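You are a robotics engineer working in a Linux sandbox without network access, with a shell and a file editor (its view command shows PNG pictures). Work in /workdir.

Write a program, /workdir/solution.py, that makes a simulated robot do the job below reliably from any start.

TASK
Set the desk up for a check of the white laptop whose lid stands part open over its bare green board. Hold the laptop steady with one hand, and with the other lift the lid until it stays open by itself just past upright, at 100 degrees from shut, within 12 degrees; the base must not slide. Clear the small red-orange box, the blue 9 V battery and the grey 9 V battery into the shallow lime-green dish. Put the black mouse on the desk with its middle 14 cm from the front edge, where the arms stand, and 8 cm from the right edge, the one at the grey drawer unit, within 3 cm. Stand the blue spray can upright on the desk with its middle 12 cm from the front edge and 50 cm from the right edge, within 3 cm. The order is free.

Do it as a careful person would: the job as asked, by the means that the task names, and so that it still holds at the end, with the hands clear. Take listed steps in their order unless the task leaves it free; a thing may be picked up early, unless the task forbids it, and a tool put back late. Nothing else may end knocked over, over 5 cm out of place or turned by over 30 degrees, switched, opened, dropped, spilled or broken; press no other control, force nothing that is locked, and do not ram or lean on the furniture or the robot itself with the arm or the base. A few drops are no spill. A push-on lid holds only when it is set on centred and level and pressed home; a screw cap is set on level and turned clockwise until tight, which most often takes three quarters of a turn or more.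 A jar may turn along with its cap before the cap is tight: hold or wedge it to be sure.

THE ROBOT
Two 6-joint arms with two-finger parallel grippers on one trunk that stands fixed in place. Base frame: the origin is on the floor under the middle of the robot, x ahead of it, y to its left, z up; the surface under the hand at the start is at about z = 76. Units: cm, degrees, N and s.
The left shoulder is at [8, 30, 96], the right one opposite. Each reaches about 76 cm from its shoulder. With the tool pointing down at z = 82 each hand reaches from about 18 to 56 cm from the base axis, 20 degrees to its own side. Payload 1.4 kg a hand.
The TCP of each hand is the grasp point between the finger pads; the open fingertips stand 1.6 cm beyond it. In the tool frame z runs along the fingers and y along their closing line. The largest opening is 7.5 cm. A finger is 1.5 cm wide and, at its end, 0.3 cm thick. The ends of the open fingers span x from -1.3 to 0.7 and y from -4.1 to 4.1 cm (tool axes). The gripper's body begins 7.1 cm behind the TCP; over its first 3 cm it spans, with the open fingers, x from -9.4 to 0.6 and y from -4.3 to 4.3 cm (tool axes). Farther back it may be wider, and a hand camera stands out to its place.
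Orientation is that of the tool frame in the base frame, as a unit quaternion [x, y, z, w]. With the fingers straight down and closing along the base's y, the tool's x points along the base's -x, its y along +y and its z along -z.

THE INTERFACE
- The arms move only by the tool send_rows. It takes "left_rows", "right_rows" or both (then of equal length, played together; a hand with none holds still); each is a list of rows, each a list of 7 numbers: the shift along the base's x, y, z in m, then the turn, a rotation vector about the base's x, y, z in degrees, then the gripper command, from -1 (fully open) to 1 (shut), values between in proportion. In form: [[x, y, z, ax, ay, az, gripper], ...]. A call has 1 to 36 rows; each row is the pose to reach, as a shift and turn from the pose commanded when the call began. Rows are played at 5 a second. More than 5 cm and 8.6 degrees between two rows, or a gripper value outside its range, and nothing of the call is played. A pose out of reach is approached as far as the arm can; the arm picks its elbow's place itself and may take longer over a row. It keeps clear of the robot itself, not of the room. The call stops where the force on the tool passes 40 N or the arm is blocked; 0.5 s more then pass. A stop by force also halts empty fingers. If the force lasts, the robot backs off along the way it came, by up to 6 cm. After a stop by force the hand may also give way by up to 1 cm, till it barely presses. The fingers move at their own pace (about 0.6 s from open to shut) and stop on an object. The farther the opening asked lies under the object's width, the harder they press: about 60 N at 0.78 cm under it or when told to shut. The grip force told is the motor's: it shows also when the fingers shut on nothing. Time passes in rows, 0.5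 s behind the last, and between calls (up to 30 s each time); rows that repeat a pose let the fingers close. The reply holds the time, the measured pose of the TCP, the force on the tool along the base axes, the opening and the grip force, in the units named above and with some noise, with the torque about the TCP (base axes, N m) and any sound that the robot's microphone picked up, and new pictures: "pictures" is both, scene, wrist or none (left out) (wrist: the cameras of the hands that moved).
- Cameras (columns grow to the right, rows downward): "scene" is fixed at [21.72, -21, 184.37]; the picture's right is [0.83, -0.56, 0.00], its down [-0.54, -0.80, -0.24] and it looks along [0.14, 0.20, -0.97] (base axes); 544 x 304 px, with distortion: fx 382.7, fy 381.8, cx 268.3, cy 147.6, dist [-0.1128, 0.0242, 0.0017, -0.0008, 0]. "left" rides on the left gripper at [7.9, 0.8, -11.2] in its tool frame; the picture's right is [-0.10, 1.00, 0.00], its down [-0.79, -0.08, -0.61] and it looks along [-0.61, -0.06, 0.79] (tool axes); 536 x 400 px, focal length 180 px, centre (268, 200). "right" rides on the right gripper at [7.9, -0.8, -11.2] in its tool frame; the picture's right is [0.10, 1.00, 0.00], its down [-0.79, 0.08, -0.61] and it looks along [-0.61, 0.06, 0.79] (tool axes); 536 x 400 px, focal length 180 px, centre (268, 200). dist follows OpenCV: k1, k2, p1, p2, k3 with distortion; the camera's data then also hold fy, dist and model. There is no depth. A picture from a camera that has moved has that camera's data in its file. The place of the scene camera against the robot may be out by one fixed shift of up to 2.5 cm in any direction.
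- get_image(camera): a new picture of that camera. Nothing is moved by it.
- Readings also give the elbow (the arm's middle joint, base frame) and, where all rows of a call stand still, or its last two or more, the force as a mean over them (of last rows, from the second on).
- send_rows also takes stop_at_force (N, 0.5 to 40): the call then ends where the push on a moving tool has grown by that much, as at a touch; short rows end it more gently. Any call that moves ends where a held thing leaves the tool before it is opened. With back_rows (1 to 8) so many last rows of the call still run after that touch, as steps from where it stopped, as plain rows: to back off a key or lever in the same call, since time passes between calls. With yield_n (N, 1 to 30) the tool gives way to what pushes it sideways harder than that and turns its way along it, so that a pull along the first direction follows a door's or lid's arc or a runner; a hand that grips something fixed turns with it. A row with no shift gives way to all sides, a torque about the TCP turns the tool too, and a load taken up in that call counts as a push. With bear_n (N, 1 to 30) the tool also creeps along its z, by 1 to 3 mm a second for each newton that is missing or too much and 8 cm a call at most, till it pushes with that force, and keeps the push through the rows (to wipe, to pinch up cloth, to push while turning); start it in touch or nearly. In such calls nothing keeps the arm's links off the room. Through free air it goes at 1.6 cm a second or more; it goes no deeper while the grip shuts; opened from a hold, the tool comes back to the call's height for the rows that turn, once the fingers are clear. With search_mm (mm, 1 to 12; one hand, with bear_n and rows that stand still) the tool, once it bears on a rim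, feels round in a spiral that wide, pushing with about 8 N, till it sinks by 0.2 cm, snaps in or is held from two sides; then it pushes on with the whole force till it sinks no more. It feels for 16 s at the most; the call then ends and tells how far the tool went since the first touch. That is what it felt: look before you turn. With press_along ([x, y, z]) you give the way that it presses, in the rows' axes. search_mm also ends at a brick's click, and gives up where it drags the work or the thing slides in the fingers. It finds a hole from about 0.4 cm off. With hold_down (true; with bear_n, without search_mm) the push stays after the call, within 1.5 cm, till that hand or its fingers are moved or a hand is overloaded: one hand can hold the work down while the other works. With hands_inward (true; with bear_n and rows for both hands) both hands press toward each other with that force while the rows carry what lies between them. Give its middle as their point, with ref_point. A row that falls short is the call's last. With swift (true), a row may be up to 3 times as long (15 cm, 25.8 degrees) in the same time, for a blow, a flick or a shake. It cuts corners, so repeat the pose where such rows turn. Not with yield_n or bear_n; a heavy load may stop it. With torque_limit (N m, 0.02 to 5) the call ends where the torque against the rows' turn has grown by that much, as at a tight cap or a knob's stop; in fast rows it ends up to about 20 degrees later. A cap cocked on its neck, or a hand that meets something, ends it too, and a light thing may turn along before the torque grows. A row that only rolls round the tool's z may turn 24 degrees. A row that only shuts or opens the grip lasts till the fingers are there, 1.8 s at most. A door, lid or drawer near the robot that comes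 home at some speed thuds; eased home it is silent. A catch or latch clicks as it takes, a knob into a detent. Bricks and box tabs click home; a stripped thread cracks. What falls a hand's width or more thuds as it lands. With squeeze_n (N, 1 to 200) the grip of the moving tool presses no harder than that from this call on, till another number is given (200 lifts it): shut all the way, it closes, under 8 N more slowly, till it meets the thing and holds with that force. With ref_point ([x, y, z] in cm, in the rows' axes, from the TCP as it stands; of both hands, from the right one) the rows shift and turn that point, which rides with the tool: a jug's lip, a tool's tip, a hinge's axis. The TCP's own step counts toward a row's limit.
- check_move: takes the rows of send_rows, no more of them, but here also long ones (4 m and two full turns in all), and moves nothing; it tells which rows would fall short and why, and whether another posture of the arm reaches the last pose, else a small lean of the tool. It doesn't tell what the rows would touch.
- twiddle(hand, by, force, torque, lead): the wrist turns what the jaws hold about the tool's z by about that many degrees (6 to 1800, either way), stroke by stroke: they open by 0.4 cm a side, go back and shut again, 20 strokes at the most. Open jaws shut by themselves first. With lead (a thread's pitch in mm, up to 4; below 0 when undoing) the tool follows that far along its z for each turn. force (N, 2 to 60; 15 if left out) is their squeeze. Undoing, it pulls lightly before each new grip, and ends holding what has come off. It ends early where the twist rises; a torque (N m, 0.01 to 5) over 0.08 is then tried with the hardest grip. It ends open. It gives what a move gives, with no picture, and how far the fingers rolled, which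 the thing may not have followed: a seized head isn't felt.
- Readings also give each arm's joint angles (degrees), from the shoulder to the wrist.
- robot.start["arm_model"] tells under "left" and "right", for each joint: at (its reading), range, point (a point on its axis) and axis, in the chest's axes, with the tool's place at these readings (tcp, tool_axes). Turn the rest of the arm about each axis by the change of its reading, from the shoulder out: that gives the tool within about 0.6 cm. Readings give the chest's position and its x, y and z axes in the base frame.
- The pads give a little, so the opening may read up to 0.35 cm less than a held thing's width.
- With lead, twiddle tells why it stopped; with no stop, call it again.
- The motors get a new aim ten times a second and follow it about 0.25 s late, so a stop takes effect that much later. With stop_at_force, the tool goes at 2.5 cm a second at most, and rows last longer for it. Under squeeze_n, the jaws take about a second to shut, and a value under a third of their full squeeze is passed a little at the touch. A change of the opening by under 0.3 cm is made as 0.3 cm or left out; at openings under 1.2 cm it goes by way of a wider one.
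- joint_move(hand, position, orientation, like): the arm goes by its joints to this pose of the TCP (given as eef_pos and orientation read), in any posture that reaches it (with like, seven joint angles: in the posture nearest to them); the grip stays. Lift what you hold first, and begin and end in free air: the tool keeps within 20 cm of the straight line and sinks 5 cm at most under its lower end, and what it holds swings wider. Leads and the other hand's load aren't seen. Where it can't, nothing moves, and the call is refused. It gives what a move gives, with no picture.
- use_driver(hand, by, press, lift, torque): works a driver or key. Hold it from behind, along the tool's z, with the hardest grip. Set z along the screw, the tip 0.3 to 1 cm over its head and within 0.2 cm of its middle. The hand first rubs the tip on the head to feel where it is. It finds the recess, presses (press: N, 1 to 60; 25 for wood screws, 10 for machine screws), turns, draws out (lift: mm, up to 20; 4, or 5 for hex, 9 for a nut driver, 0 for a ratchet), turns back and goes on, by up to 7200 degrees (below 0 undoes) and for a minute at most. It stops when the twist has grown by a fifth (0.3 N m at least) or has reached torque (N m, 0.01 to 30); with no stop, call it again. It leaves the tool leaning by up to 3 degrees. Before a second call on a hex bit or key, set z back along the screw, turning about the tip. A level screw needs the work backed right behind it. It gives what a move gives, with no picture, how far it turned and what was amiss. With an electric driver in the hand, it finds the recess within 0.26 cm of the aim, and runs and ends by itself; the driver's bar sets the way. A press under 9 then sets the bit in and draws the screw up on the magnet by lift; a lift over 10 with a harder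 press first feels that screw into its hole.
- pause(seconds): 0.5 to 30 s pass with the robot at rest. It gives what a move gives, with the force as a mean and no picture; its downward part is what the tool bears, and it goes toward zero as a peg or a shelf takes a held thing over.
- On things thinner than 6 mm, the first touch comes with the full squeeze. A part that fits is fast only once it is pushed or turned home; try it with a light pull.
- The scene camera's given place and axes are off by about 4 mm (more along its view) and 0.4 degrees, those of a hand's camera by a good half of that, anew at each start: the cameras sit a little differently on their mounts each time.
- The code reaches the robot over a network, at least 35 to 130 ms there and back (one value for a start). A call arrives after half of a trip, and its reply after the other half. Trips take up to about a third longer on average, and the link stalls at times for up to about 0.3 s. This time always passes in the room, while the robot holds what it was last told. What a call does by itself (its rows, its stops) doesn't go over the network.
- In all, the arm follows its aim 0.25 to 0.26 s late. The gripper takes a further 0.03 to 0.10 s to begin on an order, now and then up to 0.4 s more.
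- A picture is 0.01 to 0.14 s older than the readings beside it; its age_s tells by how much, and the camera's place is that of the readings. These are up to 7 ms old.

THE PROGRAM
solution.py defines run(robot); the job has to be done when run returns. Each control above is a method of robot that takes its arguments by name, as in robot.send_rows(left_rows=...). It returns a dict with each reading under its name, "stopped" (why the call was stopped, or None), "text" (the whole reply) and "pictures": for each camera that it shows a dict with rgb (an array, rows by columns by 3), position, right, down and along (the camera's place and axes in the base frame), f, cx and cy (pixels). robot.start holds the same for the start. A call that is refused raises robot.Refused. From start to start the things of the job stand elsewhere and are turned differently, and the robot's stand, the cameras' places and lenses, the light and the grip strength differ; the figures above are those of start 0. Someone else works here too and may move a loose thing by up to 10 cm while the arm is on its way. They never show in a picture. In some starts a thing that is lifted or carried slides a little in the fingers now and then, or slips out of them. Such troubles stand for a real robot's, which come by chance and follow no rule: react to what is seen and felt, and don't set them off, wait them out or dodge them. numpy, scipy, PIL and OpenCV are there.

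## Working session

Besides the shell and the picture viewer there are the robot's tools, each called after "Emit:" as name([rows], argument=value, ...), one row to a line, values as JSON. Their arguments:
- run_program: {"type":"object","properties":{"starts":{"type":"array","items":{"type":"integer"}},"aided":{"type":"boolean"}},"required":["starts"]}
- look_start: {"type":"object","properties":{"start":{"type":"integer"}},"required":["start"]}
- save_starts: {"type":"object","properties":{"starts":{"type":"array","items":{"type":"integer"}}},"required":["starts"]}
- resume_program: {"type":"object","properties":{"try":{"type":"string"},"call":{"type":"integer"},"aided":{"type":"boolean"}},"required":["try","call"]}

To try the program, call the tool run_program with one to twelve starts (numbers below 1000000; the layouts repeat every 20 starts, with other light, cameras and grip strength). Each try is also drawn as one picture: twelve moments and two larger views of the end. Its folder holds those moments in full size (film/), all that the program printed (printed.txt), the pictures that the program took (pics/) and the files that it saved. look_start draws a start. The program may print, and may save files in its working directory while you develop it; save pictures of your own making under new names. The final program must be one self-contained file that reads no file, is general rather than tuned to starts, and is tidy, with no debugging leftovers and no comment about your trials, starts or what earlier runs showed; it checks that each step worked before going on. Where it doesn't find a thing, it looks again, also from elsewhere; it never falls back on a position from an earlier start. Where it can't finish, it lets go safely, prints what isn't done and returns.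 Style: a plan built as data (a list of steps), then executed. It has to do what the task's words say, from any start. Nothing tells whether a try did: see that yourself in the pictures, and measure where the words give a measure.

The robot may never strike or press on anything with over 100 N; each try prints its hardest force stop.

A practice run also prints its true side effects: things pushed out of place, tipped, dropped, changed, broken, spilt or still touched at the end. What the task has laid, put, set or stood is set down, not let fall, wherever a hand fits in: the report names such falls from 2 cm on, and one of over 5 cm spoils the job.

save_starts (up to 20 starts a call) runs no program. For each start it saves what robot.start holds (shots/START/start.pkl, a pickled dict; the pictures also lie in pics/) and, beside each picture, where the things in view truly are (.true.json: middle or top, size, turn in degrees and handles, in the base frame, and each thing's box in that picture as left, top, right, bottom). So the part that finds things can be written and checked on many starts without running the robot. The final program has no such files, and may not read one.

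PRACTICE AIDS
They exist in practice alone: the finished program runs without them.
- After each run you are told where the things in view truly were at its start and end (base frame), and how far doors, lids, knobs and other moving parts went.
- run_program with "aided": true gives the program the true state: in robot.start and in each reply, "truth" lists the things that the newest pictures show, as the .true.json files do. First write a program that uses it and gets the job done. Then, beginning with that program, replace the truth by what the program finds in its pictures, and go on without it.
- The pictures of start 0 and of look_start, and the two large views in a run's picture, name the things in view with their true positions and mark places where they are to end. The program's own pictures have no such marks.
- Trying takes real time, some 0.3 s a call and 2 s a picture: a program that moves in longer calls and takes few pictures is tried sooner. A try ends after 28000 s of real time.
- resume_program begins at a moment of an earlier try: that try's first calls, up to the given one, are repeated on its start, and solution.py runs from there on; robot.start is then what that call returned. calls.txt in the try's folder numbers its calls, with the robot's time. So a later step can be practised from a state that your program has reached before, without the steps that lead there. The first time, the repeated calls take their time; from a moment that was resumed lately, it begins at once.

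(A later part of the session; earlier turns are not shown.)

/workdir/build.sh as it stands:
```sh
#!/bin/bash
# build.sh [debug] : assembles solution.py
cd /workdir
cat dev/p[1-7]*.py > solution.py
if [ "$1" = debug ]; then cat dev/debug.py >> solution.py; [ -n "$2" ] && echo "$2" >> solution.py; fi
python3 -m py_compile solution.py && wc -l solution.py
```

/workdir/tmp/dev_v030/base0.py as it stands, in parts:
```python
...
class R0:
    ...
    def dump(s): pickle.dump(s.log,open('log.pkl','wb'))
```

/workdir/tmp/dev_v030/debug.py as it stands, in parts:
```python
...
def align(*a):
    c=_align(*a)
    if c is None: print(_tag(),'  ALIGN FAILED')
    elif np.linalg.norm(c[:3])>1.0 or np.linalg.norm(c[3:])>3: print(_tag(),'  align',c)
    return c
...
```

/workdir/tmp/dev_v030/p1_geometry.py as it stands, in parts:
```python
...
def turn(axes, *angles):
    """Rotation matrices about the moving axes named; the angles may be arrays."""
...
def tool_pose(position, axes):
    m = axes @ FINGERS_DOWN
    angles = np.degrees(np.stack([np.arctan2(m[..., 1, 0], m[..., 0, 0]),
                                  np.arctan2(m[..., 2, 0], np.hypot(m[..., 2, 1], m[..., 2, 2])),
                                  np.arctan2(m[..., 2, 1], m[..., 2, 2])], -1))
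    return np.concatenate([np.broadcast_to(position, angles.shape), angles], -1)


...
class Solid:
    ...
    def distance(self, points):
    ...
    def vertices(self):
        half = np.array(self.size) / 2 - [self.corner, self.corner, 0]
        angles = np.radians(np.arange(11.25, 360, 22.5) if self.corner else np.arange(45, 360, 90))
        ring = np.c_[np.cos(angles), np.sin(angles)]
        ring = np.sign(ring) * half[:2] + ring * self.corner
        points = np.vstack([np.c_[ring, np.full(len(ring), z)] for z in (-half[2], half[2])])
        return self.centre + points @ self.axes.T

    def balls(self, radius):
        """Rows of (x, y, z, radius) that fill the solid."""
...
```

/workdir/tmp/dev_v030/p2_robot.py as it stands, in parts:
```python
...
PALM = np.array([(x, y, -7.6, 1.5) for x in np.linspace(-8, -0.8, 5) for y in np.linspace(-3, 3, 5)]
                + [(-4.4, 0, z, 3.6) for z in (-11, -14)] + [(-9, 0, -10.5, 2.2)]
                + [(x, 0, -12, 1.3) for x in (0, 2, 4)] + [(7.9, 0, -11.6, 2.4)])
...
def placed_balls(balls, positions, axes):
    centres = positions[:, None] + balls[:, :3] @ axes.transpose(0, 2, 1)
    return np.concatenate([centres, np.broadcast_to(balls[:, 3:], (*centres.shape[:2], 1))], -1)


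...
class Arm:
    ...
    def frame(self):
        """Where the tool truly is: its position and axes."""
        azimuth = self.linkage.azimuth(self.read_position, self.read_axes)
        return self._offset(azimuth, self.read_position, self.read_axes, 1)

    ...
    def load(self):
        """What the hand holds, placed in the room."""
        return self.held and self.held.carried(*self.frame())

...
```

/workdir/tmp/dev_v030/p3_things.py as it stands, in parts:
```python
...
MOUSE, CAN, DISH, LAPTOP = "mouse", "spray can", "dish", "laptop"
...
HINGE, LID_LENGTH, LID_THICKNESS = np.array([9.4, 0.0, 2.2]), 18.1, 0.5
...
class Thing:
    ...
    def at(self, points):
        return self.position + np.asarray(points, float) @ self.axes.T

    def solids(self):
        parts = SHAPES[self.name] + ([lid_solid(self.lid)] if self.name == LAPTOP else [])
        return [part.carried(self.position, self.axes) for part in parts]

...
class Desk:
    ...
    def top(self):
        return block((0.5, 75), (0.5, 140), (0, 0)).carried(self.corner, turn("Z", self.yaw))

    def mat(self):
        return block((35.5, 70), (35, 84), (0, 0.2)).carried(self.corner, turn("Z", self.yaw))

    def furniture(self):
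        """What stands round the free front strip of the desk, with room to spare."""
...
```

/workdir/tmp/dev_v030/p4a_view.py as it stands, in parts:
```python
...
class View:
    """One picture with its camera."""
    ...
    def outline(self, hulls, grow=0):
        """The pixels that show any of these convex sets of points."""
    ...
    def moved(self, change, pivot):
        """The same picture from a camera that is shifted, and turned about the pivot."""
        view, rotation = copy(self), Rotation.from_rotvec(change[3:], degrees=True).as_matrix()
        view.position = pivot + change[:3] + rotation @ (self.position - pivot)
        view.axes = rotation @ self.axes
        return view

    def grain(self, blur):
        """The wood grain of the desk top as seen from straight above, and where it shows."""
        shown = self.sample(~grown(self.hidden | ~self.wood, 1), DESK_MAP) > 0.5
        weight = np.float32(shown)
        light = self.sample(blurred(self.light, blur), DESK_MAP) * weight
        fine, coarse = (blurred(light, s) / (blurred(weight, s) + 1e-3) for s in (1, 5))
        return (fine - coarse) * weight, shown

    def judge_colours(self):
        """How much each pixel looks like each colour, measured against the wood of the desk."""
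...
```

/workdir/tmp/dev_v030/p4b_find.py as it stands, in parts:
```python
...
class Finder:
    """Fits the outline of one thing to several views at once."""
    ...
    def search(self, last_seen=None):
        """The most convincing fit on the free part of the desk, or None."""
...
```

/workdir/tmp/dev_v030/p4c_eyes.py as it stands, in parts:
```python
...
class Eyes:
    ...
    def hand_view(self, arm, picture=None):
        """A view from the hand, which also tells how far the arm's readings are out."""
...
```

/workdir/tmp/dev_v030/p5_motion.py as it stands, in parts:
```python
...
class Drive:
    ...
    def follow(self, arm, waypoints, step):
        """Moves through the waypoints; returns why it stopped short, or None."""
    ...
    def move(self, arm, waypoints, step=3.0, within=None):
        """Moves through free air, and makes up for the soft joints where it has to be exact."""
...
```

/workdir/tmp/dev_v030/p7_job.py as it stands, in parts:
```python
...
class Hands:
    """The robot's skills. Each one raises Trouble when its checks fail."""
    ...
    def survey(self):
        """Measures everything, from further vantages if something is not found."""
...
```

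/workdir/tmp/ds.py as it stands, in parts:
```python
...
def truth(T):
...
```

View /workdir/runs/030_start67/film.png

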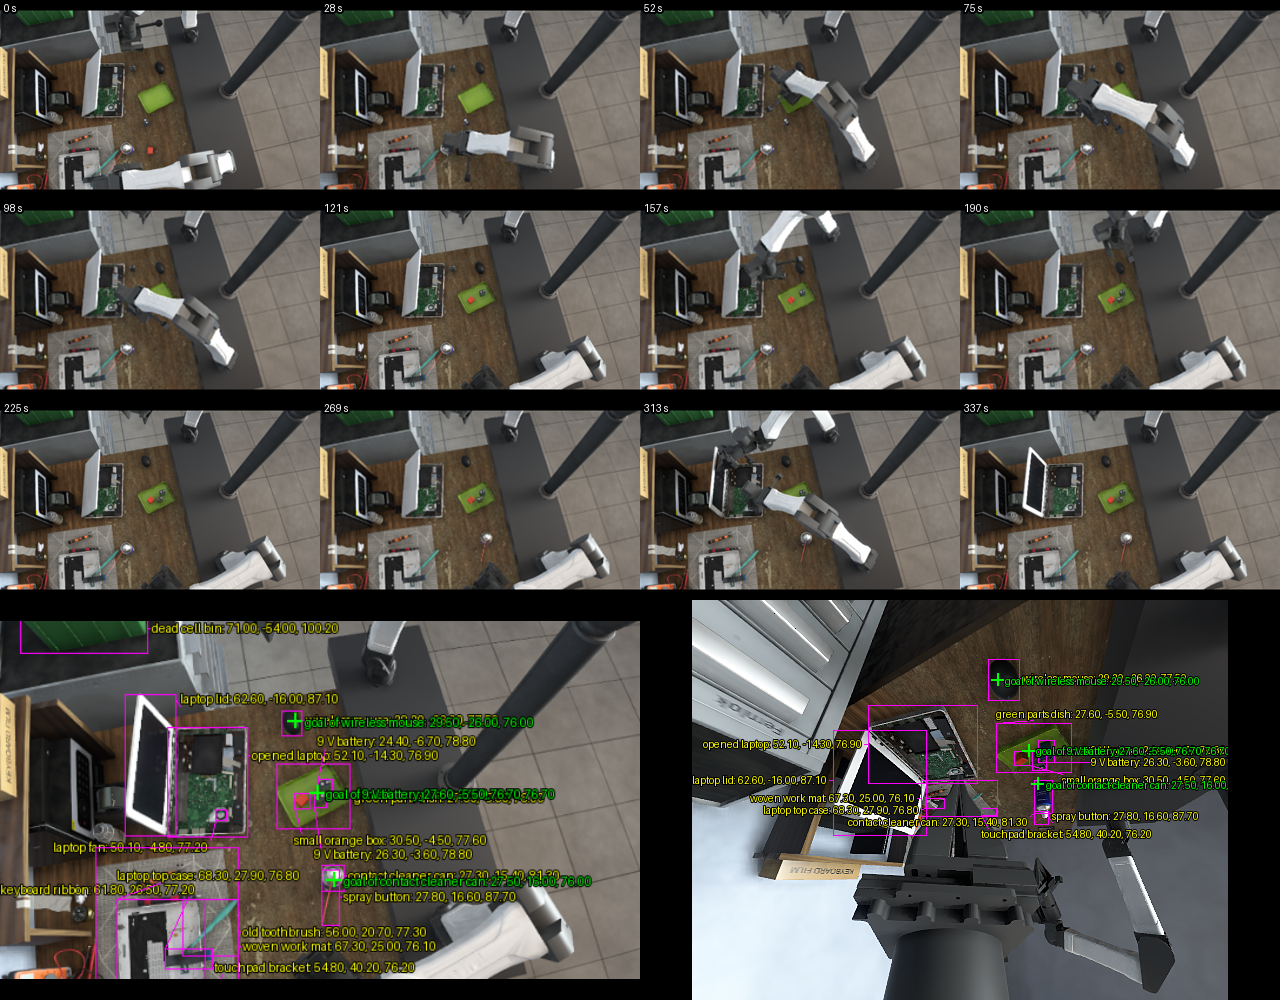

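```bash
cd /workdir; cat > solution.py <<'E'
def run(robot):
    s = robot.start
    for k in ("left_eef_pos", "left_wrist_force", "right_eef_pos", "right_wrist_force", "left_orientation", "right_orientation"):
        print(k, s[k])
    for c in ("left", "right"):
        robot.get_image(camera=c)
E
```

```text
(no output)
```

Emit:
resume_program(try="030_start67", call=178, aided=true)

```text
start 67: the program ran to its end; ended at 302 s after 2 calls; force stops 0; side effects: laptop is still touched; picture: runs/031_start67/film.png
truly, at the start (base frame, cm): opened laptop middle [51.7, -14.3, 76.9], turned -100.0 degrees; laptop lid middle [56.1, -15.1, 85.7], turned to 55.0 degrees (shut 0.0, open 130.0); wireless mouse middle [22.9, -20.9, 77.5], turned -169.0 degrees; small orange box middle [35.1, 18.8, 77.2], turned -12.0 degrees; green parts dish middle [27.6, -5.5, 76.9], turned -164.0 degrees; 9 V battery middle [34.5, 5.8, 78.4], turned 111.0 degrees; 9 V battery middle [36.4, -22.3, 78.4], turned -5.0 degrees; contact cleaner can middle [44.6, 16.5, 81.3], turned -155.0 degrees; spray button middle [45.5, 17.4, 87.7], slid to -0.0 (shut 0.0, open 0.2); old toothbrush middle [56.0, 20.7, 77.3], turned 37.0 degrees; touchpad bracket middle [54.8, 40.2, 76.2], turned -94.0 degrees; keyboard ribbon middle [61.8, 26.5, 77.2], its own corners [[56.8, 27.8, 76.5], [56.8, 25.4, 76.9], [66.8, 25.1, 77.0], [67.0, 27.5, 77.0]], 100% lying open; woven work mat middle [67.3, 25.0, 76.1], turned -92.0 degrees; laptop top case middle [68.3, 27.9, 76.8], turned -93.0 degrees; red precision screwdriver middle [64.1, 12.9, 76.9], turned 86.0 degrees; laptop fan middle [49.9, -4.8, 77.2], turned to 0.0 degrees (shut 0.0, open 360.0)
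truly, at the end (base frame, cm): opened laptop middle [52.1, -14.3, 76.9], turned -99.0 degrees; laptop lid middle [56.4, -15.0, 85.6], turned to 54.0 degrees (shut 0.0, open 130.0); wireless mouse middle [29.2, -26.0, 77.5], turned -170.0 degrees; bare desk edge top [27.5, 36.0, 76.0], turned -90.0 degrees; green parts dish middle [27.6, -5.5, 76.9], turned -163.0 degrees; 9 V battery middle [24.4, -6.7, 78.8], turned -170.0 degrees; contact cleaner can middle [27.3, 15.4, 81.3], turned -134.0 degrees; board screw middle [48.5, -8.1, 76.8], turned -99.0 degrees; laptop fan middle [50.1, -4.8, 77.2], turned to 0.2 degrees (shut 0.0, open 360.0); card reader middle [65.7, -6.8, 76.7], turned -100.0 degrees; tape dispenser middle [72.6, -11.1, 81.0], turned -90.0 degrees; tape roll middle [73.8, -11.1, 82.8], turned to -0.0 degrees (shut 0.0, open 360.0); orange precision screwdriver middle [65.9, 7.4, 76.8], turned 99.0 degrees; red precision screwdriver middle [64.1, 12.9, 76.9], turned 86.0 degrees; spray button middle [27.8, 16.6, 87.7], slid to -0.0 (shut 0.0, open 0.2); old toothbrush middle [56.0, 20.7, 77.3], turned 37.0 degrees
truly, parts that move: laptop lid turns from 0 (shut) to 130 (open) degrees: 55 at the start, 54 to 55 on the way, 54 at the end; spray button slides from 0 (shut) to 2 (open) mm: -0 at the start, -0 to -0 on the way, -0 at the end; laptop fan turns from 0 (shut) to 360 (open) degrees: 0 at the start, 0 to 0.2 on the way, 0.2 at the end; tape roll turns from 0 (shut) to 360 (open) degrees: -0 at the start, -0 to -0 on the way, -0 at the end
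left_eef_pos [43.46, -10.73, 79.34]
left_wrist_force [2.8, -0.6, 12.0]
right_eef_pos [47.41, -17.78, 88.14]
right_wrist_force [-1.2, -1.9, 2.8]
left_orientation [-0.406, 0.885, -0.216, 0.077]
right_orientation [-0.108, 0.769, 0.097, 0.622]
```

```bash
cd /workdir/runs/030_start67/pics; python3 - <<'E'
import cv2, numpy as np, glob, json
fs=sorted(glob.glob('*_scene.png'))
j=json.load(open(fs[0].replace('.png','.json'))); print({k:v for k,v in j.items()})
pos=np.array(j['position']); R=np.array([j['right'],j['down'],j['along']])
def proj(P):
    q=(np.array(P,float)-pos)@R.T; x,y=q[0]/q[2],q[1]/q[2]; r=x*x+y*y; d=j.get('dist',[0]*5); s=1+d[0]*r+d[1]*r*r
    return j['cx']+j['f']*x*s, j['cy']+j.get('fy',j['f'])*y*s
ref=cv2.imread(fs[1],0).astype(np.float32)
pts={'frontright':(40.1,-26.4,77.8),'frontleft':(45,1,77.8),'lidright':(48.2,-27.8,93),'lidleft':(53,-0.3,93)}
for f in fs[1:]:
    im=cv2.imread(f,0).astype(np.float32); o=f
    for n,P in pts.items():
        u,v=map(int,proj(P)); a=ref[v-14:v+14,u-14:u+14]; b=im[v-20:v+20,u-20:u+20]
        a=cv2.resize(a,None,fx=5,fy=5,interpolation=cv2.INTER_CUBIC); b=cv2.resize(b,None,fx=5,fy=5,interpolation=cv2.INTER_CUBIC)
        m=cv2.matchTemplate(b,a,cv2.TM_CCOEFF_NORMED); _,mx,_,l=cv2.minMaxLoc(m); o+=f'  {n} {(l[0]-30)/5:.1f},{(l[1]-30)/5:.1f} ({mx:.2f})'
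    print(o)
E
```

```text
{'position': [35.3, 27.03, 181.95], 'right': [-0.9838, 0.1795, 0.0], 'down': [0.1711, 0.9381, -0.3012], 'along': [-0.0541, -0.2963, -0.9536], 'f': 382.7, 'cx': 268.3, 'cy': 147.6, 'fy': 381.8, 'dist': [-0.1128, 0.0242, 0.0017, -0.0008, 0], 'model': 'radial', 'age_s': 0.102}
004_scene.png  frontright 0.0,0.0 (1.00)  frontleft 0.0,0.0 (1.00)  lidright 0.0,0.0 (1.00)  lidleft 0.0,0.0 (1.00)
046_scene.png  frontright 0.0,0.0 (1.00)  frontleft 0.0,0.0 (1.00)  lidright 0.0,0.0 (1.00)  lidleft 0.0,0.0 (1.00)
090_scene.png  frontright 0.0,0.0 (1.00)  frontleft 0.0,0.0 (1.00)  lidright 0.0,0.0 (1.00)  lidleft 0.0,0.0 (1.00)
133_scene.png  frontright -1.8,-0.2 (0.59)  frontleft -0.4,-0.2 (0.95)  lidright -0.6,-0.2 (0.82)  lidleft -0.2,0.0 (0.96)
164_scene.png  frontright -1.8,-0.2 (0.58)  frontleft -0.4,-0.2 (0.95)  lidright -0.6,-0.2 (0.82)  lidleft 0.0,-0.2 (0.96)
194_scene.png  frontright -1.8,0.0 (0.58)  frontleft -0.4,-0.2 (0.95)  lidright -0.6,-0.2 (0.82)  lidleft 0.0,-0.2 (0.96)
218_scene.png  frontright -1.8,-0.2 (0.53)  frontleft -0.8,5.4 (0.45)  lidright -4.2,5.4 (0.15)  lidleft -0.8,0.0 (0.46)
221_scene.png  frontright -1.8,-0.2 (0.55)  frontleft -0.8,5.4 (0.45)  lidright 5.4,5.6 (0.12)  lidleft -0.8,0.0 (0.46)
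232_scene.png  frontright -2.0,0.0 (0.53)  frontleft -0.4,-0.2 (0.96)  lidright 0.2,0.0 (0.34)  lidleft -0.8,0.0 (0.58)
```

```bash
cd /workdir; sed -n 72,118p runs/030_start67/calls.txt | tr '\n' ';'; echo; cd runs/030_start67/pics; ls *.png | awk -F_ '$1>=90 && $1<=133' | tr '\n' ' '; python3 - <<'E'
import cv2,glob,numpy as np,json
fs=[f for f in sorted(glob.glob('*_right.png')) if 92<int(f[:3])<120]
ims=[]
for f in fs[:9]:
    im=cv2.imread(f); cv2.putText(im,f,(5,20),0,.6,(0,255,255),2); ims.append(im)
    j=json.load(open(f.replace('png','json'))); print(f,j['position'],j['along'])
while len(ims)%3: ims.append(0*ims[0])
cv2.imwrite('/workdir/tmp/a.png',np.vstack([np.hstack(ims[i:i+3]) for i in range(0,len(ims),3)]))
E
```

```text
72 116.6 s send_rows;73 121.0 s send_rows;74 121.0 s get_image;75 121.1 s get_image;76 121.1 s get_image;77 131.1 s send_rows;78 131.1 s get_image;79 134.8 s send_rows;80 134.8 s get_image;81 137.4 s send_rows;82 137.4 s get_image;83 139.7 s send_rows;84 141.9 s send_rows;85 143.0 s send_rows;86 146.2 s send_rows;87 146.2 s get_image;88 147.9 s send_rows;89 149.1 s send_rows;90 149.1 s get_image;91 150.3 s send_rows;92 150.3 s get_image;93 154.7 s send_rows;94 154.8 s get_image;95 156.5 s send_rows;96 156.6 s get_image;97 158.3 s send_rows;98 158.4 s get_image;99 160.2 s send_rows;100 160.3 s get_image;101 162.1 s send_rows;102 162.1 s get_image;103 164.0 s send_rows;104 164.0 s get_image;105 165.2 s send_rows;106 167.0 s send_rows;107 168.8 s send_rows;108 170.7 s send_rows;109 172.7 s send_rows;110 176.4 s send_rows;111 176.5 s get_image;112 176.6 s get_image;113 176.6 s get_image;114 190.0 s send_rows;115 190.0 s get_image;116 193.4 s send_rows;117 193.4 s get_image;118 195.8 s send_rows;
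090_scene.png 091_left.png 092_right.png 095_right.png 097_right.png 099_right.png 105_right.png 109_right.png 111_right.png 113_right.png 116_right.png 118_right.png 120_right.png 122_right.png 124_right.png 133_scene.png 095_right.png [29.19, -24.99, 102.58] [0.5274, 0.2331, -0.817]
097_right.png [26.77, -21.23, 92.93] [0.7139, -0.0881, -0.6948]
099_right.png [28.5, -22.47, 94.57] [0.5812, -0.0121, -0.8136]
105_right.png [28.89, -22.43, 90.18] [0.6071, -0.0042, -0.7946]
109_right.png [28.98, -22.36, 93.78] [0.6094, -0.0018, -0.7929]
111_right.png [28.98, -22.44, 94.79] [0.6059, -0.0025, -0.7955]
113_right.png [27.23, -19.23, 94.88] [0.6035, 0.0218, -0.7971]
116_right.png [25.27, -16.1, 94.86] [0.5835, 0.0414, -0.811]
118_right.png [23.73, -12.95, 95.14] [0.5849, 0.0618, -0.8088]
```

View /workdir/tmp/a.png

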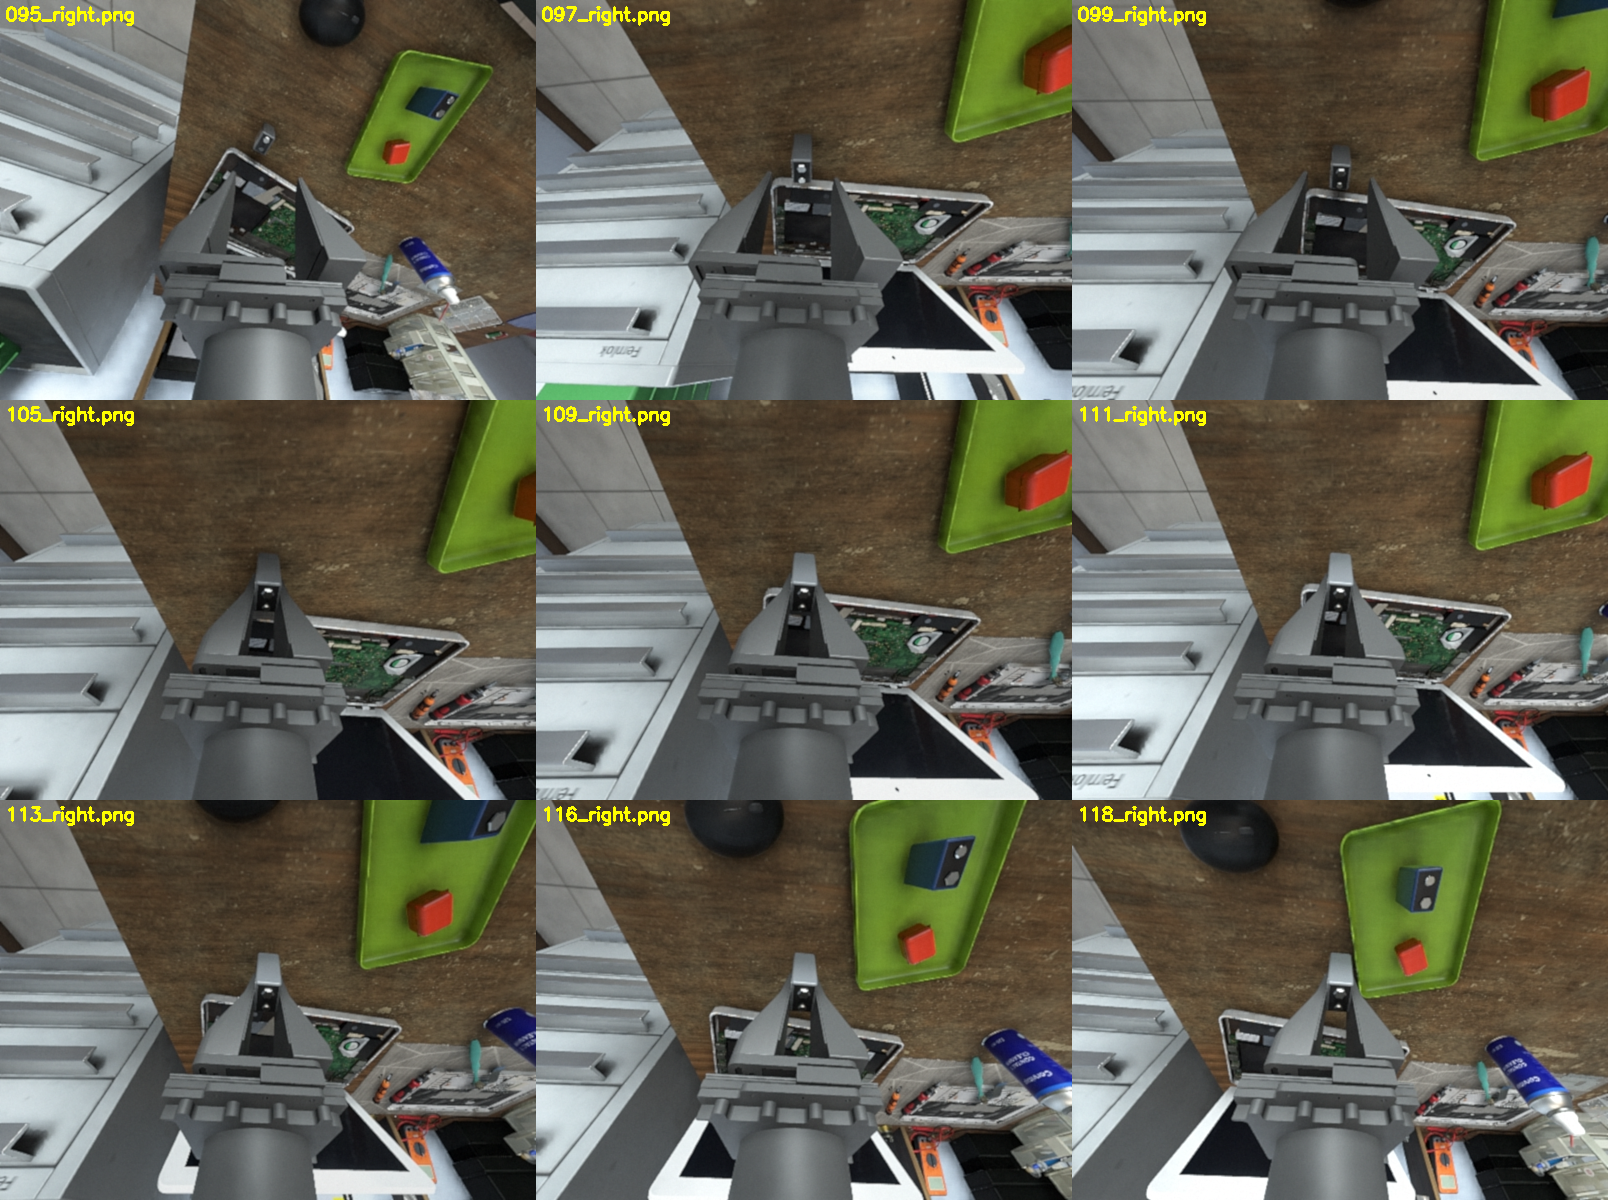

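```bash
cd /workdir; cp tmp/solution_v030.py solution.py; cat tmp/ds.py | head -40; sed -n 1,173p dev/p4a_view.py
```

```text
import sys; sys.path.insert(0,'/workdir/tmp')
from util import *
import time
exec(''.join(open(f).read() for f in sorted(glob.glob('/workdir/dev/p[1-7]*.py'))))
def truth(T):
    out={}; cells=[]
    for x in T:
        n=x['name']
        if 'centre' not in x or 'yaw' not in x: continue
        c=x['centre']; m={'small orange box':BOX,'wireless mouse':MOUSE,'green parts dish':DISH,'contact cleaner can':CAN,'opened laptop':LAPTOP}.get(n)
        if m: out[m]=resting(m,c[0],c[1],turn('Z',x['yaw']+{LAPTOP:90,CAN:180}.get(m,0)))
        if n=='9 V battery': cells.append(x)
    lap=out[LAPTOP]; lap.lid=55
    for x in cells:
        m=BLUE_CELL if x['centre'][1]>lap.position[1]+14 else GREY_CELL
        out[m]=resting(m,*x['centre'][:2],turn('Z',x['yaw']))
    return out,Desk(lap.position-[36.2,19.7,0],0.)
def sets():
    "yield (tag, start, reading, {cam:picture}, truth list)"
    for f in sorted(glob.glob('/workdir/runs/006_start*/log.pkl')):
        L=pickle.load(open(f,'rb')); s=int(f.split('start')[1].split('/')[0]); k=0; pics={}
        for n,kw,r in L:
            if n=='send_rows': last=r
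            if n=='get_image':
                pics.update(r['pictures'])
                if len(pics)==3: yield f'{s}.{k}',L[0][2],last,pics,load(s)[1]; k+=1; pics={}
def starts(r=range(40)):
    for s in r:
        st,T=load(s); yield f'{s}.s',st,st,st['pictures'],T


# ---------------------------------------------------------------- pictures

MAP_STEP, PATCH = 0.25, 12
DESK_MAP = np.stack(np.meshgrid(np.arange(10, 72, MAP_STEP), np.arange(-44, 64, MAP_STEP), [DESK_Z],
                                indexing="ij"), -1)[:, :, 0]
BALL = np.array([v for v in product((-1, 0, 1), repeat=3) if any(v)], float)
BALL /= np.linalg.norm(BALL, axis=1, keepdims=True)
COMPASS = np.array([heading(angle)[:2] for angle in range(0, 360, 15)]).T
ROW_PHASES = (np.arange(24) + 0.5) * np.pi / 24
WORK_STRIP = block((18, 55), (-32, 45), (DESK_Z, DESK_Z))


def ramp(values, zero, one):
    return np.clip((values - zero) / (one - zero), 0, 1)


def blurred(image, pixels):
    return cv2.GaussianBlur(image, (0, 0), pixels)


def grown(mask, pixels):
    return cv2.dilate(np.uint8(mask), np.ones((2 * pixels + 1,) * 2)) > 0


class View:
    """One picture with its camera."""

    def __init__(self, picture):
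        self.position = np.array(picture["position"], float)
        axes = np.array([picture[key] for key in ("right", "down", "along")]).T
        self.axes = Rotation.from_matrix(axes).as_matrix()
        self.focal = np.array([picture["f"], picture.get("fy", picture["f"])])
        self.centre = np.array([picture["cx"], picture["cy"]])
        self.distortion = picture.get("dist", np.zeros(5))
        rgb = picture["rgb"].astype(np.float32)
        self.light = np.log(rgb.mean(-1) + 8)
        red, green, blue = np.moveaxis(np.log(blurred(rgb, 0.7) + 8), -1, 0)
        self.warmth, self.greenness = red - blue, green - (red + blue) / 2
        self.wood = (self.warmth > 0.22) & (red > green) & (red - green < 0.65)
        self.hidden = np.zeros(self.light.shape, bool)

    def project(self, points):
        local = (points - self.position) @ self.axes
        flat = np.clip(local[..., :2] / np.maximum(local[..., 2:], 0.01), -40, 40)
        k1, k2, p1, p2, k3 = self.distortion
        x, y = np.moveaxis(flat, -1, 0)
        r = np.minimum(x * x + y * y, 2)
        radial = flat * (1 + r * (k1 + r * (k2 + r * k3)))[..., None]
        tangential = np.stack([2 * p1 * x * y + p2 * (r + 2 * x * x),
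                               2 * p2 * x * y + p1 * (r + 2 * y * y)], -1)
        return (radial + tangential) * self.focal + self.centre

    def pixel_size(self, point):
        return np.linalg.norm(point - self.position) / self.focal[0]

    def sample(self, image, points):
        """The image's values at points in the room; zero outside the picture."""
        pixels = np.moveaxis(self.project(points)[..., ::-1], -1, 0)
        return map_coordinates(image.astype(np.float32), pixels, order=1)

    def outline(self, hulls, grow=0):
        """The pixels that show any of these convex sets of points."""
        mask = np.zeros(self.light.shape, np.uint8)
        for points in hulls:
            depth = (points - self.position) @ self.axes[:, 2] - 0.5
            near, far = depth <= 0, depth > 0
            share = (depth[far, None] / (depth[far, None] - depth[near]))[..., None]
            cuts = points[far, None] + share * (points[near] - points[far, None])
            if far.any():
                pixels = self.project(np.vstack([points[far], cuts.reshape(-1, 3)]))
                cv2.fillConvexPoly(mask, cv2.convexHull(np.int32(pixels * 4)), 1, shift=2)
        return grown(mask, grow)

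    def hide(self, balls, solids):
        """Marks what these balls and solids cover as not to be judged."""
        balls = balls[np.linalg.norm(balls[:, :3] - self.position, axis=1) > balls[:, 3] + 2.5]
        hulls = [ball[:3] + 1.15 * ball[3] * BALL for ball in balls]
        self.hidden |= self.outline(hulls + [solid.vertices() for solid in solids], 3)

    def moved(self, change, pivot):
        """The same picture from a camera that is shifted, and turned about the pivot."""
        view, rotation = copy(self), Rotation.from_rotvec(change[3:], degrees=True).as_matrix()
        view.position = pivot + change[:3] + rotation @ (self.position - pivot)
        view.axes = rotation @ self.axes
        return view

    def grain(self, blur):
        """The wood grain of the desk top as seen from straight above, and where it shows."""
        shown = self.sample(~grown(self.hidden | ~self.wood, 1), DESK_MAP) > 0.5
        weight = np.float32(shown)
        light = self.sample(blurred(self.light, blur), DESK_MAP) * weight
        fine, coarse = (blurred(light, s) / (blurred(weight, s) + 1e-3) for s in (1, 5))
        return (fine - coarse) * weight, shown

    def judge_colours(self):
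        """How much each pixel looks like each colour, measured against the wood of the desk."""
        wood = self.wood & ~self.hidden
        on_strip = wood & self.outline([WORK_STRIP.vertices()])
        wood = next(mask for mask in (on_strip, wood, np.ones_like(wood)) if mask.sum() > 300)
        light, green = (part - np.median(part[wood]) for part in (self.light, self.greenness))
        warm = self.warmth / max(np.median(self.warmth[wood]), 0.3)
        cool, blue = ramp(warm, 0.78, 0.34), ramp(warm, -0.05, -0.6)
        self.colours = {
            "cool": cool, "blue": blue, "grey": cool * (1 - blue),
            "violet": blue * ramp(green, -0.15, -0.3),
            "black": cool * (1 - blue) * ramp(light, -0.15, -0.5),
            "white": cool * ramp(light, -0.3, 0.3),
            "board": cool * ramp(green, 0.05, 0.2),
            "lime": (1 - cool) * ramp(green, 0.15, 0.4),
            "red": ramp(warm, 1.1, 1.7) * ramp(green, -0.08, -0.28),
            "top": (1 - cool) * ramp(light, -0.9, -0.55)}
        # In the dish all is tinged with green, but only the dish itself is bright lime.
        lime = self.colours["lime"] >= 0.9 * self.colours["lime"].max()
        self.colours["not dish"] = 1 - (ramp(green / max(np.median(green[lime]), 0.3), 0.45, 0.8)
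                                        * ramp(light - np.median(light[lime]), -0.95, -0.6))

    def cover(self, row_sums, hulls):
        """Sums of some images over the outline of each convex set of points (n, m, 3)."""
        pixels = self.project(hulls)
        a = np.take_along_axis(pixels, (pixels @ COMPASS).argmax(1)[..., None], 1)
        edges = (np.roll(a, -1, 1) - a)[:, None]
        top, bottom = np.clip([a[..., 1].min(1), a[..., 1].max(1)], 0, len(row_sums) - 1)[..., None]
        rows = top + (bottom - top) * (1 - np.cos(ROW_PHASES)) / 2
        share = (rows[..., None] - a[:, None, :, 1]) / (edges[..., 1] + 1e-9)
        crossed, columns = (share >= 0) & (share <= 1), a[:, None, :, 0] + share * edges[..., 0]
        sides = np.where(crossed, columns, 1e6).min(-1), np.where(crossed, columns, -1e6).max(-1)
        left, right = (cv2.remap(row_sums, np.float32(side), np.float32(rows), cv2.INTER_LINEAR)
                       for side in np.clip(np.array(sides) + 0.5, 0, row_sums.shape[1] - 1))
        heights = (bottom - top) * np.sin(ROW_PHASES) * ROW_PHASES[0]
        return ((right - left) * heights[..., None]).sum(1).T


def grain_matches(view, reference, reach):
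    """Pairs of desk points: where the view and where the reference place a patch of grain."""
    grain, shown = view.grain(0.7)
    wide, pairs = PATCH + reach, []
    for i, j in product(*(range(wide, size - wide, 10) for size in grain.shape)):
        patch = np.s_[i - PATCH:i + PATCH + 1, j - PATCH:j + PATCH + 1]
        if shown[patch].mean() < 0.8 or np.linalg.norm(DESK_MAP[i, j] - view.position) > 55:
            continue
        around = np.s_[i - wide:i + wide + 1, j - wide:j + wide + 1]
        fit = cv2.matchTemplate(reference[around], grain[patch], cv2.TM_CCOEFF_NORMED)
        a, b = np.unravel_index(fit.argmax(), fit.shape)
        if fit[a, b] > 0.45 and 0 < min(a, b) and max(a, b) < 2 * reach:
            between = [(p - r) / (2 * (p + r - 2 * q) - 1e-9)
                       for p, q, r in (fit[a - 1:a + 2, b], fit[a, b - 1:b + 2])]
            shift = np.r_[a - reach + between[0], b - reach + between[1], 0] * MAP_STEP
            pairs.append((DESK_MAP[i, j], DESK_MAP[i, j] + shift))
    return np.array(pairs).reshape(-1, 2, 3)


def align(view, reference, pivot, doubt):
    """The shift and turn that lay a hand's view on the scene camera's grain; None if unsure."""
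    change = np.zeros(6)
    for reach, scales in ((22, (1.0, 0.3)), (7, (0.2,)), (3, (0.15,))):
        current = view.moved(change, pivot)
        pairs = grain_matches(current, reference, reach)
        if len(pairs) < 8:
            return None
        rays = (pairs[:, 0] - current.position) @ current.axes

        def misses(trial):
            camera = view.moved(trial, pivot)
            ways = rays @ camera.axes.T
            hits = camera.position + ways * (DESK_Z - camera.position[2]) / ways[:, 2:]
            return np.r_[(hits - pairs[:, 1])[:, :2].ravel(), 0.15 * trial / doubt]

        for scale in scales:
            change = least_squares(misses, change, loss="cauchy", f_scale=scale).x
    agree = np.linalg.norm(misses(change)[:-6].reshape(-1, 2), axis=1) < 0.3
    return change if agree.sum() >= 12 and agree.mean() > 0.6 else None
```

```bash
cd /workdir/tmp; cat > k1.py <<'E'
from ds import *
import json
from PIL import Image
D='/workdir/runs/030_start67/pics/'
def pic(n):
    j=json.load(open(D+n+'.json')); j['rgb']=np.array(Image.open(D+n+'.png').convert('RGB')); return j
st,T=load(7); things,desk=truth(T); lap=things[LAPTOP]; print(lap.position)
sv=View(pic('090_scene')); sv.judge_colours(); grain,_=sv.grain(0.3)
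f=Finder(LAPTOP,[sv],desk,[]); 
sv.plain=sv.outline([desk.top().vertices()]) & ~sv.outline([z.vertices() for z in (*desk.furniture(),desk.mat())],1)
t=Finder(LAPTOP,[sv],desk,[]).search(); print('scene sees laptop',t.position,t.yaw); sh=lap.position-t.position
sv=View(pic('090_scene')).moved(np.r_[sh,0,0,0],0); grain,_=sv.grain(0.3)
C=np.array([[0.10,1.00,0.00],[-0.79,0.08,-0.61],[-0.61,0.06,0.79]]).T; C=Rotation.from_matrix(C).as_matrix()
for n in ('095','097','099','105','109','111','113','116'):
    v=View(pic(n+'_right')); A=v.axes@C.T; p=v.position-A@[7.9,-0.8,-11.2]
    ch=align(v,grain,p,np.array([2,2,1,5,5,5]))
    if ch is None: print(n,'no align',tool_pose(p,A).round(1)); continue
    A2=Rotation.from_rotvec(ch[3:],degrees=True).as_matrix()@A; p2=p+ch[:3]
    b=placed_balls(PALM,p2[None],A2[None])[0]; g=lap.solids()[1].distance(b[:,:3])-b[:,3]
    print(n,'read',tool_pose(p,A).round(1),'true',tool_pose(p2,A2).round(1),'gap %.2f'%g.min(),PALM[g.argmin()])
    ed=lap.at(HINGE+turn('Y',55)@np.array([[-18.1,y,0.25] for y in np.linspace(-13,0,27)]).T.T.reshape(-1,3).T.T.T if 0 else np.array([HINGE+turn('Y',55)@[-18.1,y,0.25] for y in np.linspace(-13,0,27)]))
    e=(ed-p2)@A2; k=np.abs(e[:,1]).argmin(); print('    lid edge in tool frame',e[k].round(1),e[0].round(1),e[-1].round(1))
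E
python3 k1.py
```

```text
[ 51.7 -14.3  76. ]Traceback (most recent call last):
  File "/workdir/tmp/k1.py", line 9, in <module>
    f=Finder(LAPTOP,[sv],desk,[]);
  File "<string>", line 693, in __init__
AttributeError: 'View' object has no attribute 'plain'. Did you mean: 'grain'?
```

```bash
cd /workdir/tmp; sed -i '/^f=Finder/d' k1.py; sed -i 's/^    ed=.*/    ed=lap.at(np.array([HINGE+turn("Y",55)@[-18.1,y,0.25] for y in np.linspace(-13,0,27)]))/' k1.py; python3 k1.py
```

```text
[ 51.7 -14.3  76. ]
scene sees laptop [59.3  -7.38 76.  ] -1.25
095 read [ 36.  -22.   91.   19.1  -2.4  -0.9] true [ 32.3 -28.5  91.8  19.9  -3.3  -0.4] gap 7.81 [-8.  -3.  -7.6  1.5]
    lid edge in tool frame [-18.3   0.2  -2.4] [-15.8  -4.2  -2.2] [-22.3   7.1  -2.6]
097 no align [ 36.2 -22.4  83.  -10.9   8.4  -0.8]
099 no align [ 36.  -22.6  83.1  -6.4  -2.1  -0.6]
105 no align [ 36.8 -22.5  78.9  -6.2  -0.3   0. ]
109 no align [ 36.9 -22.4  82.6  -6.   -0.1   0.1]
111 no align [ 36.8 -22.5  83.5  -6.1  -0.4   0.1]
113 no align [ 35.1 -18.9  83.6  -3.9  -0.5   0.1]
116 read [ 32.8 -15.5  83.4  -1.4  -1.8  -0.3] true [ 28.  -22.4  83.7  -0.6   0.2   0.3] gap 9.93 [ -9.    0.  -10.5   2.2]
    lid edge in tool frame [-21.5   0.2  -9.3] [-20.7  -4.3  -9.4] [-22.9   8.6  -9.3]
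```

```bash
cd /workdir/tmp; sed -i 's/t=Finder(LAPTOP,\[sv\],desk,\[\]).search()/t=Finder(DISH,[sv],desk,[]).search(); t2=Finder(MOUSE,[sv],desk,[]).search(); print(things[MOUSE].position-t2.position)/; s/sh=lap.position-t.position/sh=things[DISH].position-t.position; print(sh)/' k1.py; python3 k1.py
```

```text
[ 51.7 -14.3  76. ]
[-2.86  0.48  0.  ]
scene sees laptop [30.31 -5.72 76.  ] 17.5
[-2.71  0.22  0.  ]
095 read [ 36.  -22.   91.   19.1  -2.4  -0.9] true [ 36.1 -21.8  91.4  19.8  -0.1  -0.8] gap 6.14 [-8.  -3.  -7.6  1.5]
    lid edge in tool frame [-15.3  -0.   -1.7] [-10.1  -9.1  -1.6] [-16.5   2.1  -1.8]
097 read [ 36.2 -22.4  83.  -10.9   8.4  -0.8] true [ 36.2 -22.   83.5 -10.   10.5  -0. ] gap 4.25 [ -9.    0.  -10.5   2.2]
    lid edge in tool frame [-14.7  -0.2  -7.2] [-14.7  -2.7  -7.2] [-14.7  10.3  -7.2]
099 read [ 36.  -22.6  83.1  -6.4  -2.1  -0.6] true [ 36.2 -22.3  83.4  -5.4   0.1   0.1] gap 1.80 [ -9.    0.  -10.5   2.2]
    lid edge in tool frame [-13.1   0.1  -9.7] [-12.8  -3.4  -9.7] [-13.9   9.5  -9.7]
105 read [ 36.8 -22.5  78.9  -6.2  -0.3   0. ] true [ 37.  -22.2  79.4  -5.3   2.3   0.6] gap 2.35 [ -9.    0.  -10.5   2.2]
    lid edge in tool frame [-12.9  -0.1 -13.3] [-12.6  -3.6 -13.4] [-13.7   9.4 -13.2]
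109 read [ 36.9 -22.4  82.6  -6.   -0.1   0.1] true [ 37.  -22.1  83.   -5.3   2.    0.7] gap 1.39 [ -9.    0.  -10.5   2.2]
    lid edge in tool frame [-12.7  -0.1  -9.8] [-12.4  -3.6  -9.8] [-13.5   9.3  -9.6]
111 read [ 36.8 -22.5  83.5  -6.1  -0.4   0.1] true [ 37.  -22.2  83.9  -5.2   1.7   0.7] gap 1.62 [ -9.    0.  -10.5   2.2]
    lid edge in tool frame [-12.6  -0.1  -8.9] [-12.3  -3.6  -8.9] [-13.4   9.3  -8.8]
113 read [ 35.1 -18.9  83.6  -3.9  -0.5   0.1] true [ 35.2 -18.7  84.   -3.2   1.5   0.8] gap 3.89 [ -9.    0.  -10.5   2.2]
    lid edge in tool frame [-15.1   0.1  -8.8] [-14.2  -7.4  -8.9] [-15.7   5.5  -8.7]
116 read [ 32.8 -15.5  83.4  -1.4  -1.8  -0.3] true [ 32.9 -15.3  83.7  -0.6   0.3   0.3] gap 6.41 [ -9.    0.  -10.5   2.2]
    lid edge in tool frame [-17.8  -0.1  -9.3] [-15.9 -11.5  -9.4] [-18.1   1.4  -9.3]
```

```bash
cd /workdir; cat > dev/x_shape.py <<'E'
def run(robot):
    import pickle
    H=Hands(robot); H.survey(); L,R=H.arms; out=[]
    H.drive.move(R,[np.array([40,-16,102,10,0,0.])],within=.5); H.eyes.hand_view(R)
    H.drive.move(L,[np.array([40,14,106,-75,30,0.])],within=.5); H.eyes.hand_view(L)
    H.drive.move(L,[np.array([44,2,106,-80,45,0.])],within=.5)
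    for p in ([40,-20,102,0,0,0],[40,-20,102,45,0,0],[40,-20,102,90,0,0]):
        H.drive.move(R,[np.array(p,float)],within=.5)
        pic=robot.get_image(camera='left')['pictures']['left']; sc=robot.get_image(camera='scene')['pictures']['scene']
        out.append((pic,sc,H.eyes.scene_shift,L.frame(),L.read_position,L.read_axes,R.frame(),R.balls()))
    pickle.dump(out,open('shape.pkl','wb'))
E
./build.sh; cat dev/x_shape.py >> solution.py
```

```text
1793 solution.py
```

Emit:
run_program(starts=[2], aided=true)

```text
start 2: the program crashed; ended at 18 s after 9 calls; force stops 0; side effects: none; picture: runs/032_start2/film.png
truly, at the start (base frame, cm): opened laptop middle [61.7, -9.3, 76.9], turned -100.0 degrees; laptop lid middle [66.1, -10.1, 85.7], turned to 55.0 degrees (shut 0.0, open 130.0); wireless mouse middle [30.6, -15.6, 77.5], turned -48.0 degrees; bare desk edge top [37.5, 41.0, 76.0], turned -90.0 degrees; small orange box middle [40.0, 29.1, 77.2], turned -51.0 degrees; green parts dish middle [35.2, 4.3, 76.9], turned -79.0 degrees; 9 V battery middle [43.8, 22.9, 78.4], turned 178.0 degrees; 9 V battery middle [37.7, -14.3, 78.4], turned 98.0 degrees; contact cleaner can middle [53.1, 22.9, 81.3], turned -105.0 degrees; spray button middle [53.0, 24.1, 87.7], slid to -0.0 (shut 0.0, open 0.2); old toothbrush middle [66.0, 25.7, 77.3], turned 37.0 degrees; touchpad bracket middle [64.8, 45.2, 76.2], turned -94.0 degrees; keyboard ribbon middle [71.8, 31.5, 77.2], its own corners [[66.8, 32.8, 76.5], [66.8, 30.4, 76.9], [76.8, 30.1, 77.0], [77.0, 32.5, 77.0]], 100% lying open; laptop fan middle [59.9, 0.2, 77.2], turned to 0.0 degrees (shut 0.0, open 360.0); woven work mat middle [77.3, 30.0, 76.1], turned -92.0 degrees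; laptop top case middle [78.3, 32.9, 76.8], turned -93.0 degrees
truly, at the end (base frame, cm): opened laptop middle [61.7, -9.3, 76.9], turned -100.0 degrees; laptop lid middle [66.1, -10.1, 85.7], turned to 55.0 degrees (shut 0.0, open 130.0); wireless mouse middle [30.6, -15.6, 77.5], turned -48.0 degrees; bare desk edge top [37.5, 41.0, 76.0], turned -90.0 degrees; small orange box middle [40.0, 29.1, 77.2], turned -51.0 degrees; green parts dish middle [35.2, 4.3, 76.9], turned -79.0 degrees; 9 V battery middle [43.8, 22.9, 78.4], turned 178.0 degrees; 9 V battery middle [37.7, -14.3, 78.4], turned 98.0 degrees; contact cleaner can middle [53.1, 22.9, 81.3], turned -105.0 degrees; spray button middle [53.0, 24.1, 87.7], slid to -0.0 (shut 0.0, open 0.2); laptop fan middle [59.9, 0.2, 77.2], turned to 0.0 degrees (shut 0.0, open 360.0); old toothbrush middle [66.0, 25.7, 77.3], turned 37.0 degrees; touchpad bracket middle [64.8, 45.2, 76.2], turned -94.0 degrees
truly, parts that move: laptop lid turns from 0 (shut) to 130 (open) degrees: 55 at the start, 55 to 55 on the way, 55 at the end; spray button slides from 0 (shut) to 2 (open) mm: -0 at the start, -0 to -0 on the way, -0 at the end; laptop fan turns from 0 (shut) to 360 (open) degrees: 0 at the start, 0 to 0 on the way, 0 at the end
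Traceback (most recent call last):
  File "solution.py", line 1797, in run
    H.drive.move(R,[np.array([40,-16,102,10,0,0.])],within=.5); H.eyes.hand_view(R)
    ~~~~~~~~~~~~^^^^^^^^^^^^^^^^^^^^^^^^^^^^^^^^^^^^^^^^^^^^^^
  File "solution.py", line 1180, in move
    raise Trouble(f"the {arm.side} hand stays {miss:.1f} cm short of its aim")
<run_path>.Trouble: the right hand stays 3.2 cm short of its aim
```

```bash
cd /workdir; cat > dev/x_shape.py <<'E'
def run(robot):
    import pickle
    H=Hands(robot); H.survey(); L,R=H.arms; out=[]
    H.drive.follow(R,[np.array([34,-20,91,10,0,0.])],2); H.eyes.hand_view(R)
    H.drive.follow(L,[np.array([36,14,99,-75,25,0.])],2); H.eyes.hand_view(L)
    H.drive.follow(L,[np.array([39,0,96,-80,42,0.])],2)
    for p in ([34,-20,91,0,0,0],[34,-22,91,45,0,0],[34,-24,91,85,0,0]):
        H.drive.follow(R,[np.array(p,float)],2); H.eyes.hand_view(R)
        pic=robot.get_image(camera='left')['pictures']['left']; sc=robot.get_image(camera='scene')['pictures']['scene']
        out.append((pic,sc,H.eyes.scene_shift,L.frame(),L.read_position,L.read_axes,R.frame(),R.balls()))
    pickle.dump(out,open('shape.pkl','wb'))
E
./build.sh; cat dev/x_shape.py >> solution.py
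```

```text
1793 solution.py
```

Emit:
run_program(starts=[2], aided=true)

```text
start 2: the program ran to its end; ended at 29 s after 22 calls; force stops 0; side effects: none; picture: runs/033_start2/film.png
truly, at the start (base frame, cm): opened laptop middle [61.7, -9.3, 76.9], turned -100.0 degrees; laptop lid middle [66.1, -10.1, 85.7], turned to 55.0 degrees (shut 0.0, open 130.0); wireless mouse middle [30.6, -15.6, 77.5], turned -48.0 degrees; bare desk edge top [37.5, 41.0, 76.0], turned -90.0 degrees; small orange box middle [40.0, 29.1, 77.2], turned -51.0 degrees; green parts dish middle [35.2, 4.3, 76.9], turned -79.0 degrees; 9 V battery middle [43.8, 22.9, 78.4], turned 178.0 degrees; 9 V battery middle [37.7, -14.3, 78.4], turned 98.0 degrees; contact cleaner can middle [53.1, 22.9, 81.3], turned -105.0 degrees; spray button middle [53.0, 24.1, 87.7], slid to -0.0 (shut 0.0, open 0.2); old toothbrush middle [66.0, 25.7, 77.3], turned 37.0 degrees; touchpad bracket middle [64.8, 45.2, 76.2], turned -94.0 degrees; keyboard ribbon middle [71.8, 31.5, 77.2], its own corners [[66.8, 32.8, 76.5], [66.8, 30.4, 76.9], [76.8, 30.1, 77.0], [77.0, 32.5, 77.0]], 100% lying open; laptop fan middle [59.9, 0.2, 77.2], turned to 0.0 degrees (shut 0.0, open 360.0); woven work mat middle [77.3, 30.0, 76.1], turned -92.0 degrees; laptop top case middle [78.3, 32.9, 76.8], turned -93.0 degrees
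truly, at the end (base frame, cm): opened laptop middle [61.7, -9.3, 76.9], turned -100.0 degrees; laptop lid middle [66.1, -10.1, 85.7], turned to 55.0 degrees (shut 0.0, open 130.0); wireless mouse middle [30.6, -15.6, 77.5], turned -48.0 degrees; bare desk edge top [37.5, 41.0, 76.0], turned -90.0 degrees; green parts dish middle [35.2, 4.3, 76.9], turned -79.0 degrees; 9 V battery middle [37.7, -14.3, 78.4], turned 98.0 degrees; contact cleaner can middle [53.1, 22.9, 81.3], turned -105.0 degrees; laptop fan middle [59.9, 0.2, 77.2], turned to 0.0 degrees (shut 0.0, open 360.0); spray button middle [53.0, 24.1, 87.7], slid to -0.0 (shut 0.0, open 0.2); old toothbrush middle [66.0, 25.7, 77.3], turned 37.0 degrees; card reader middle [75.7, -1.8, 76.7], turned -100.0 degrees
truly, parts that move: laptop lid turns from 0 (shut) to 130 (open) degrees: 55 at the start, 55 to 55 on the way, 55 at the end; spray button slides from 0 (shut) to 2 (open) mm: -0 at the start, -0 to -0 on the way, -0 at the end; laptop fan turns from 0 (shut) to 360 (open) degrees: 0 at the start, 0 to 0 on the way, 0 at the end
```

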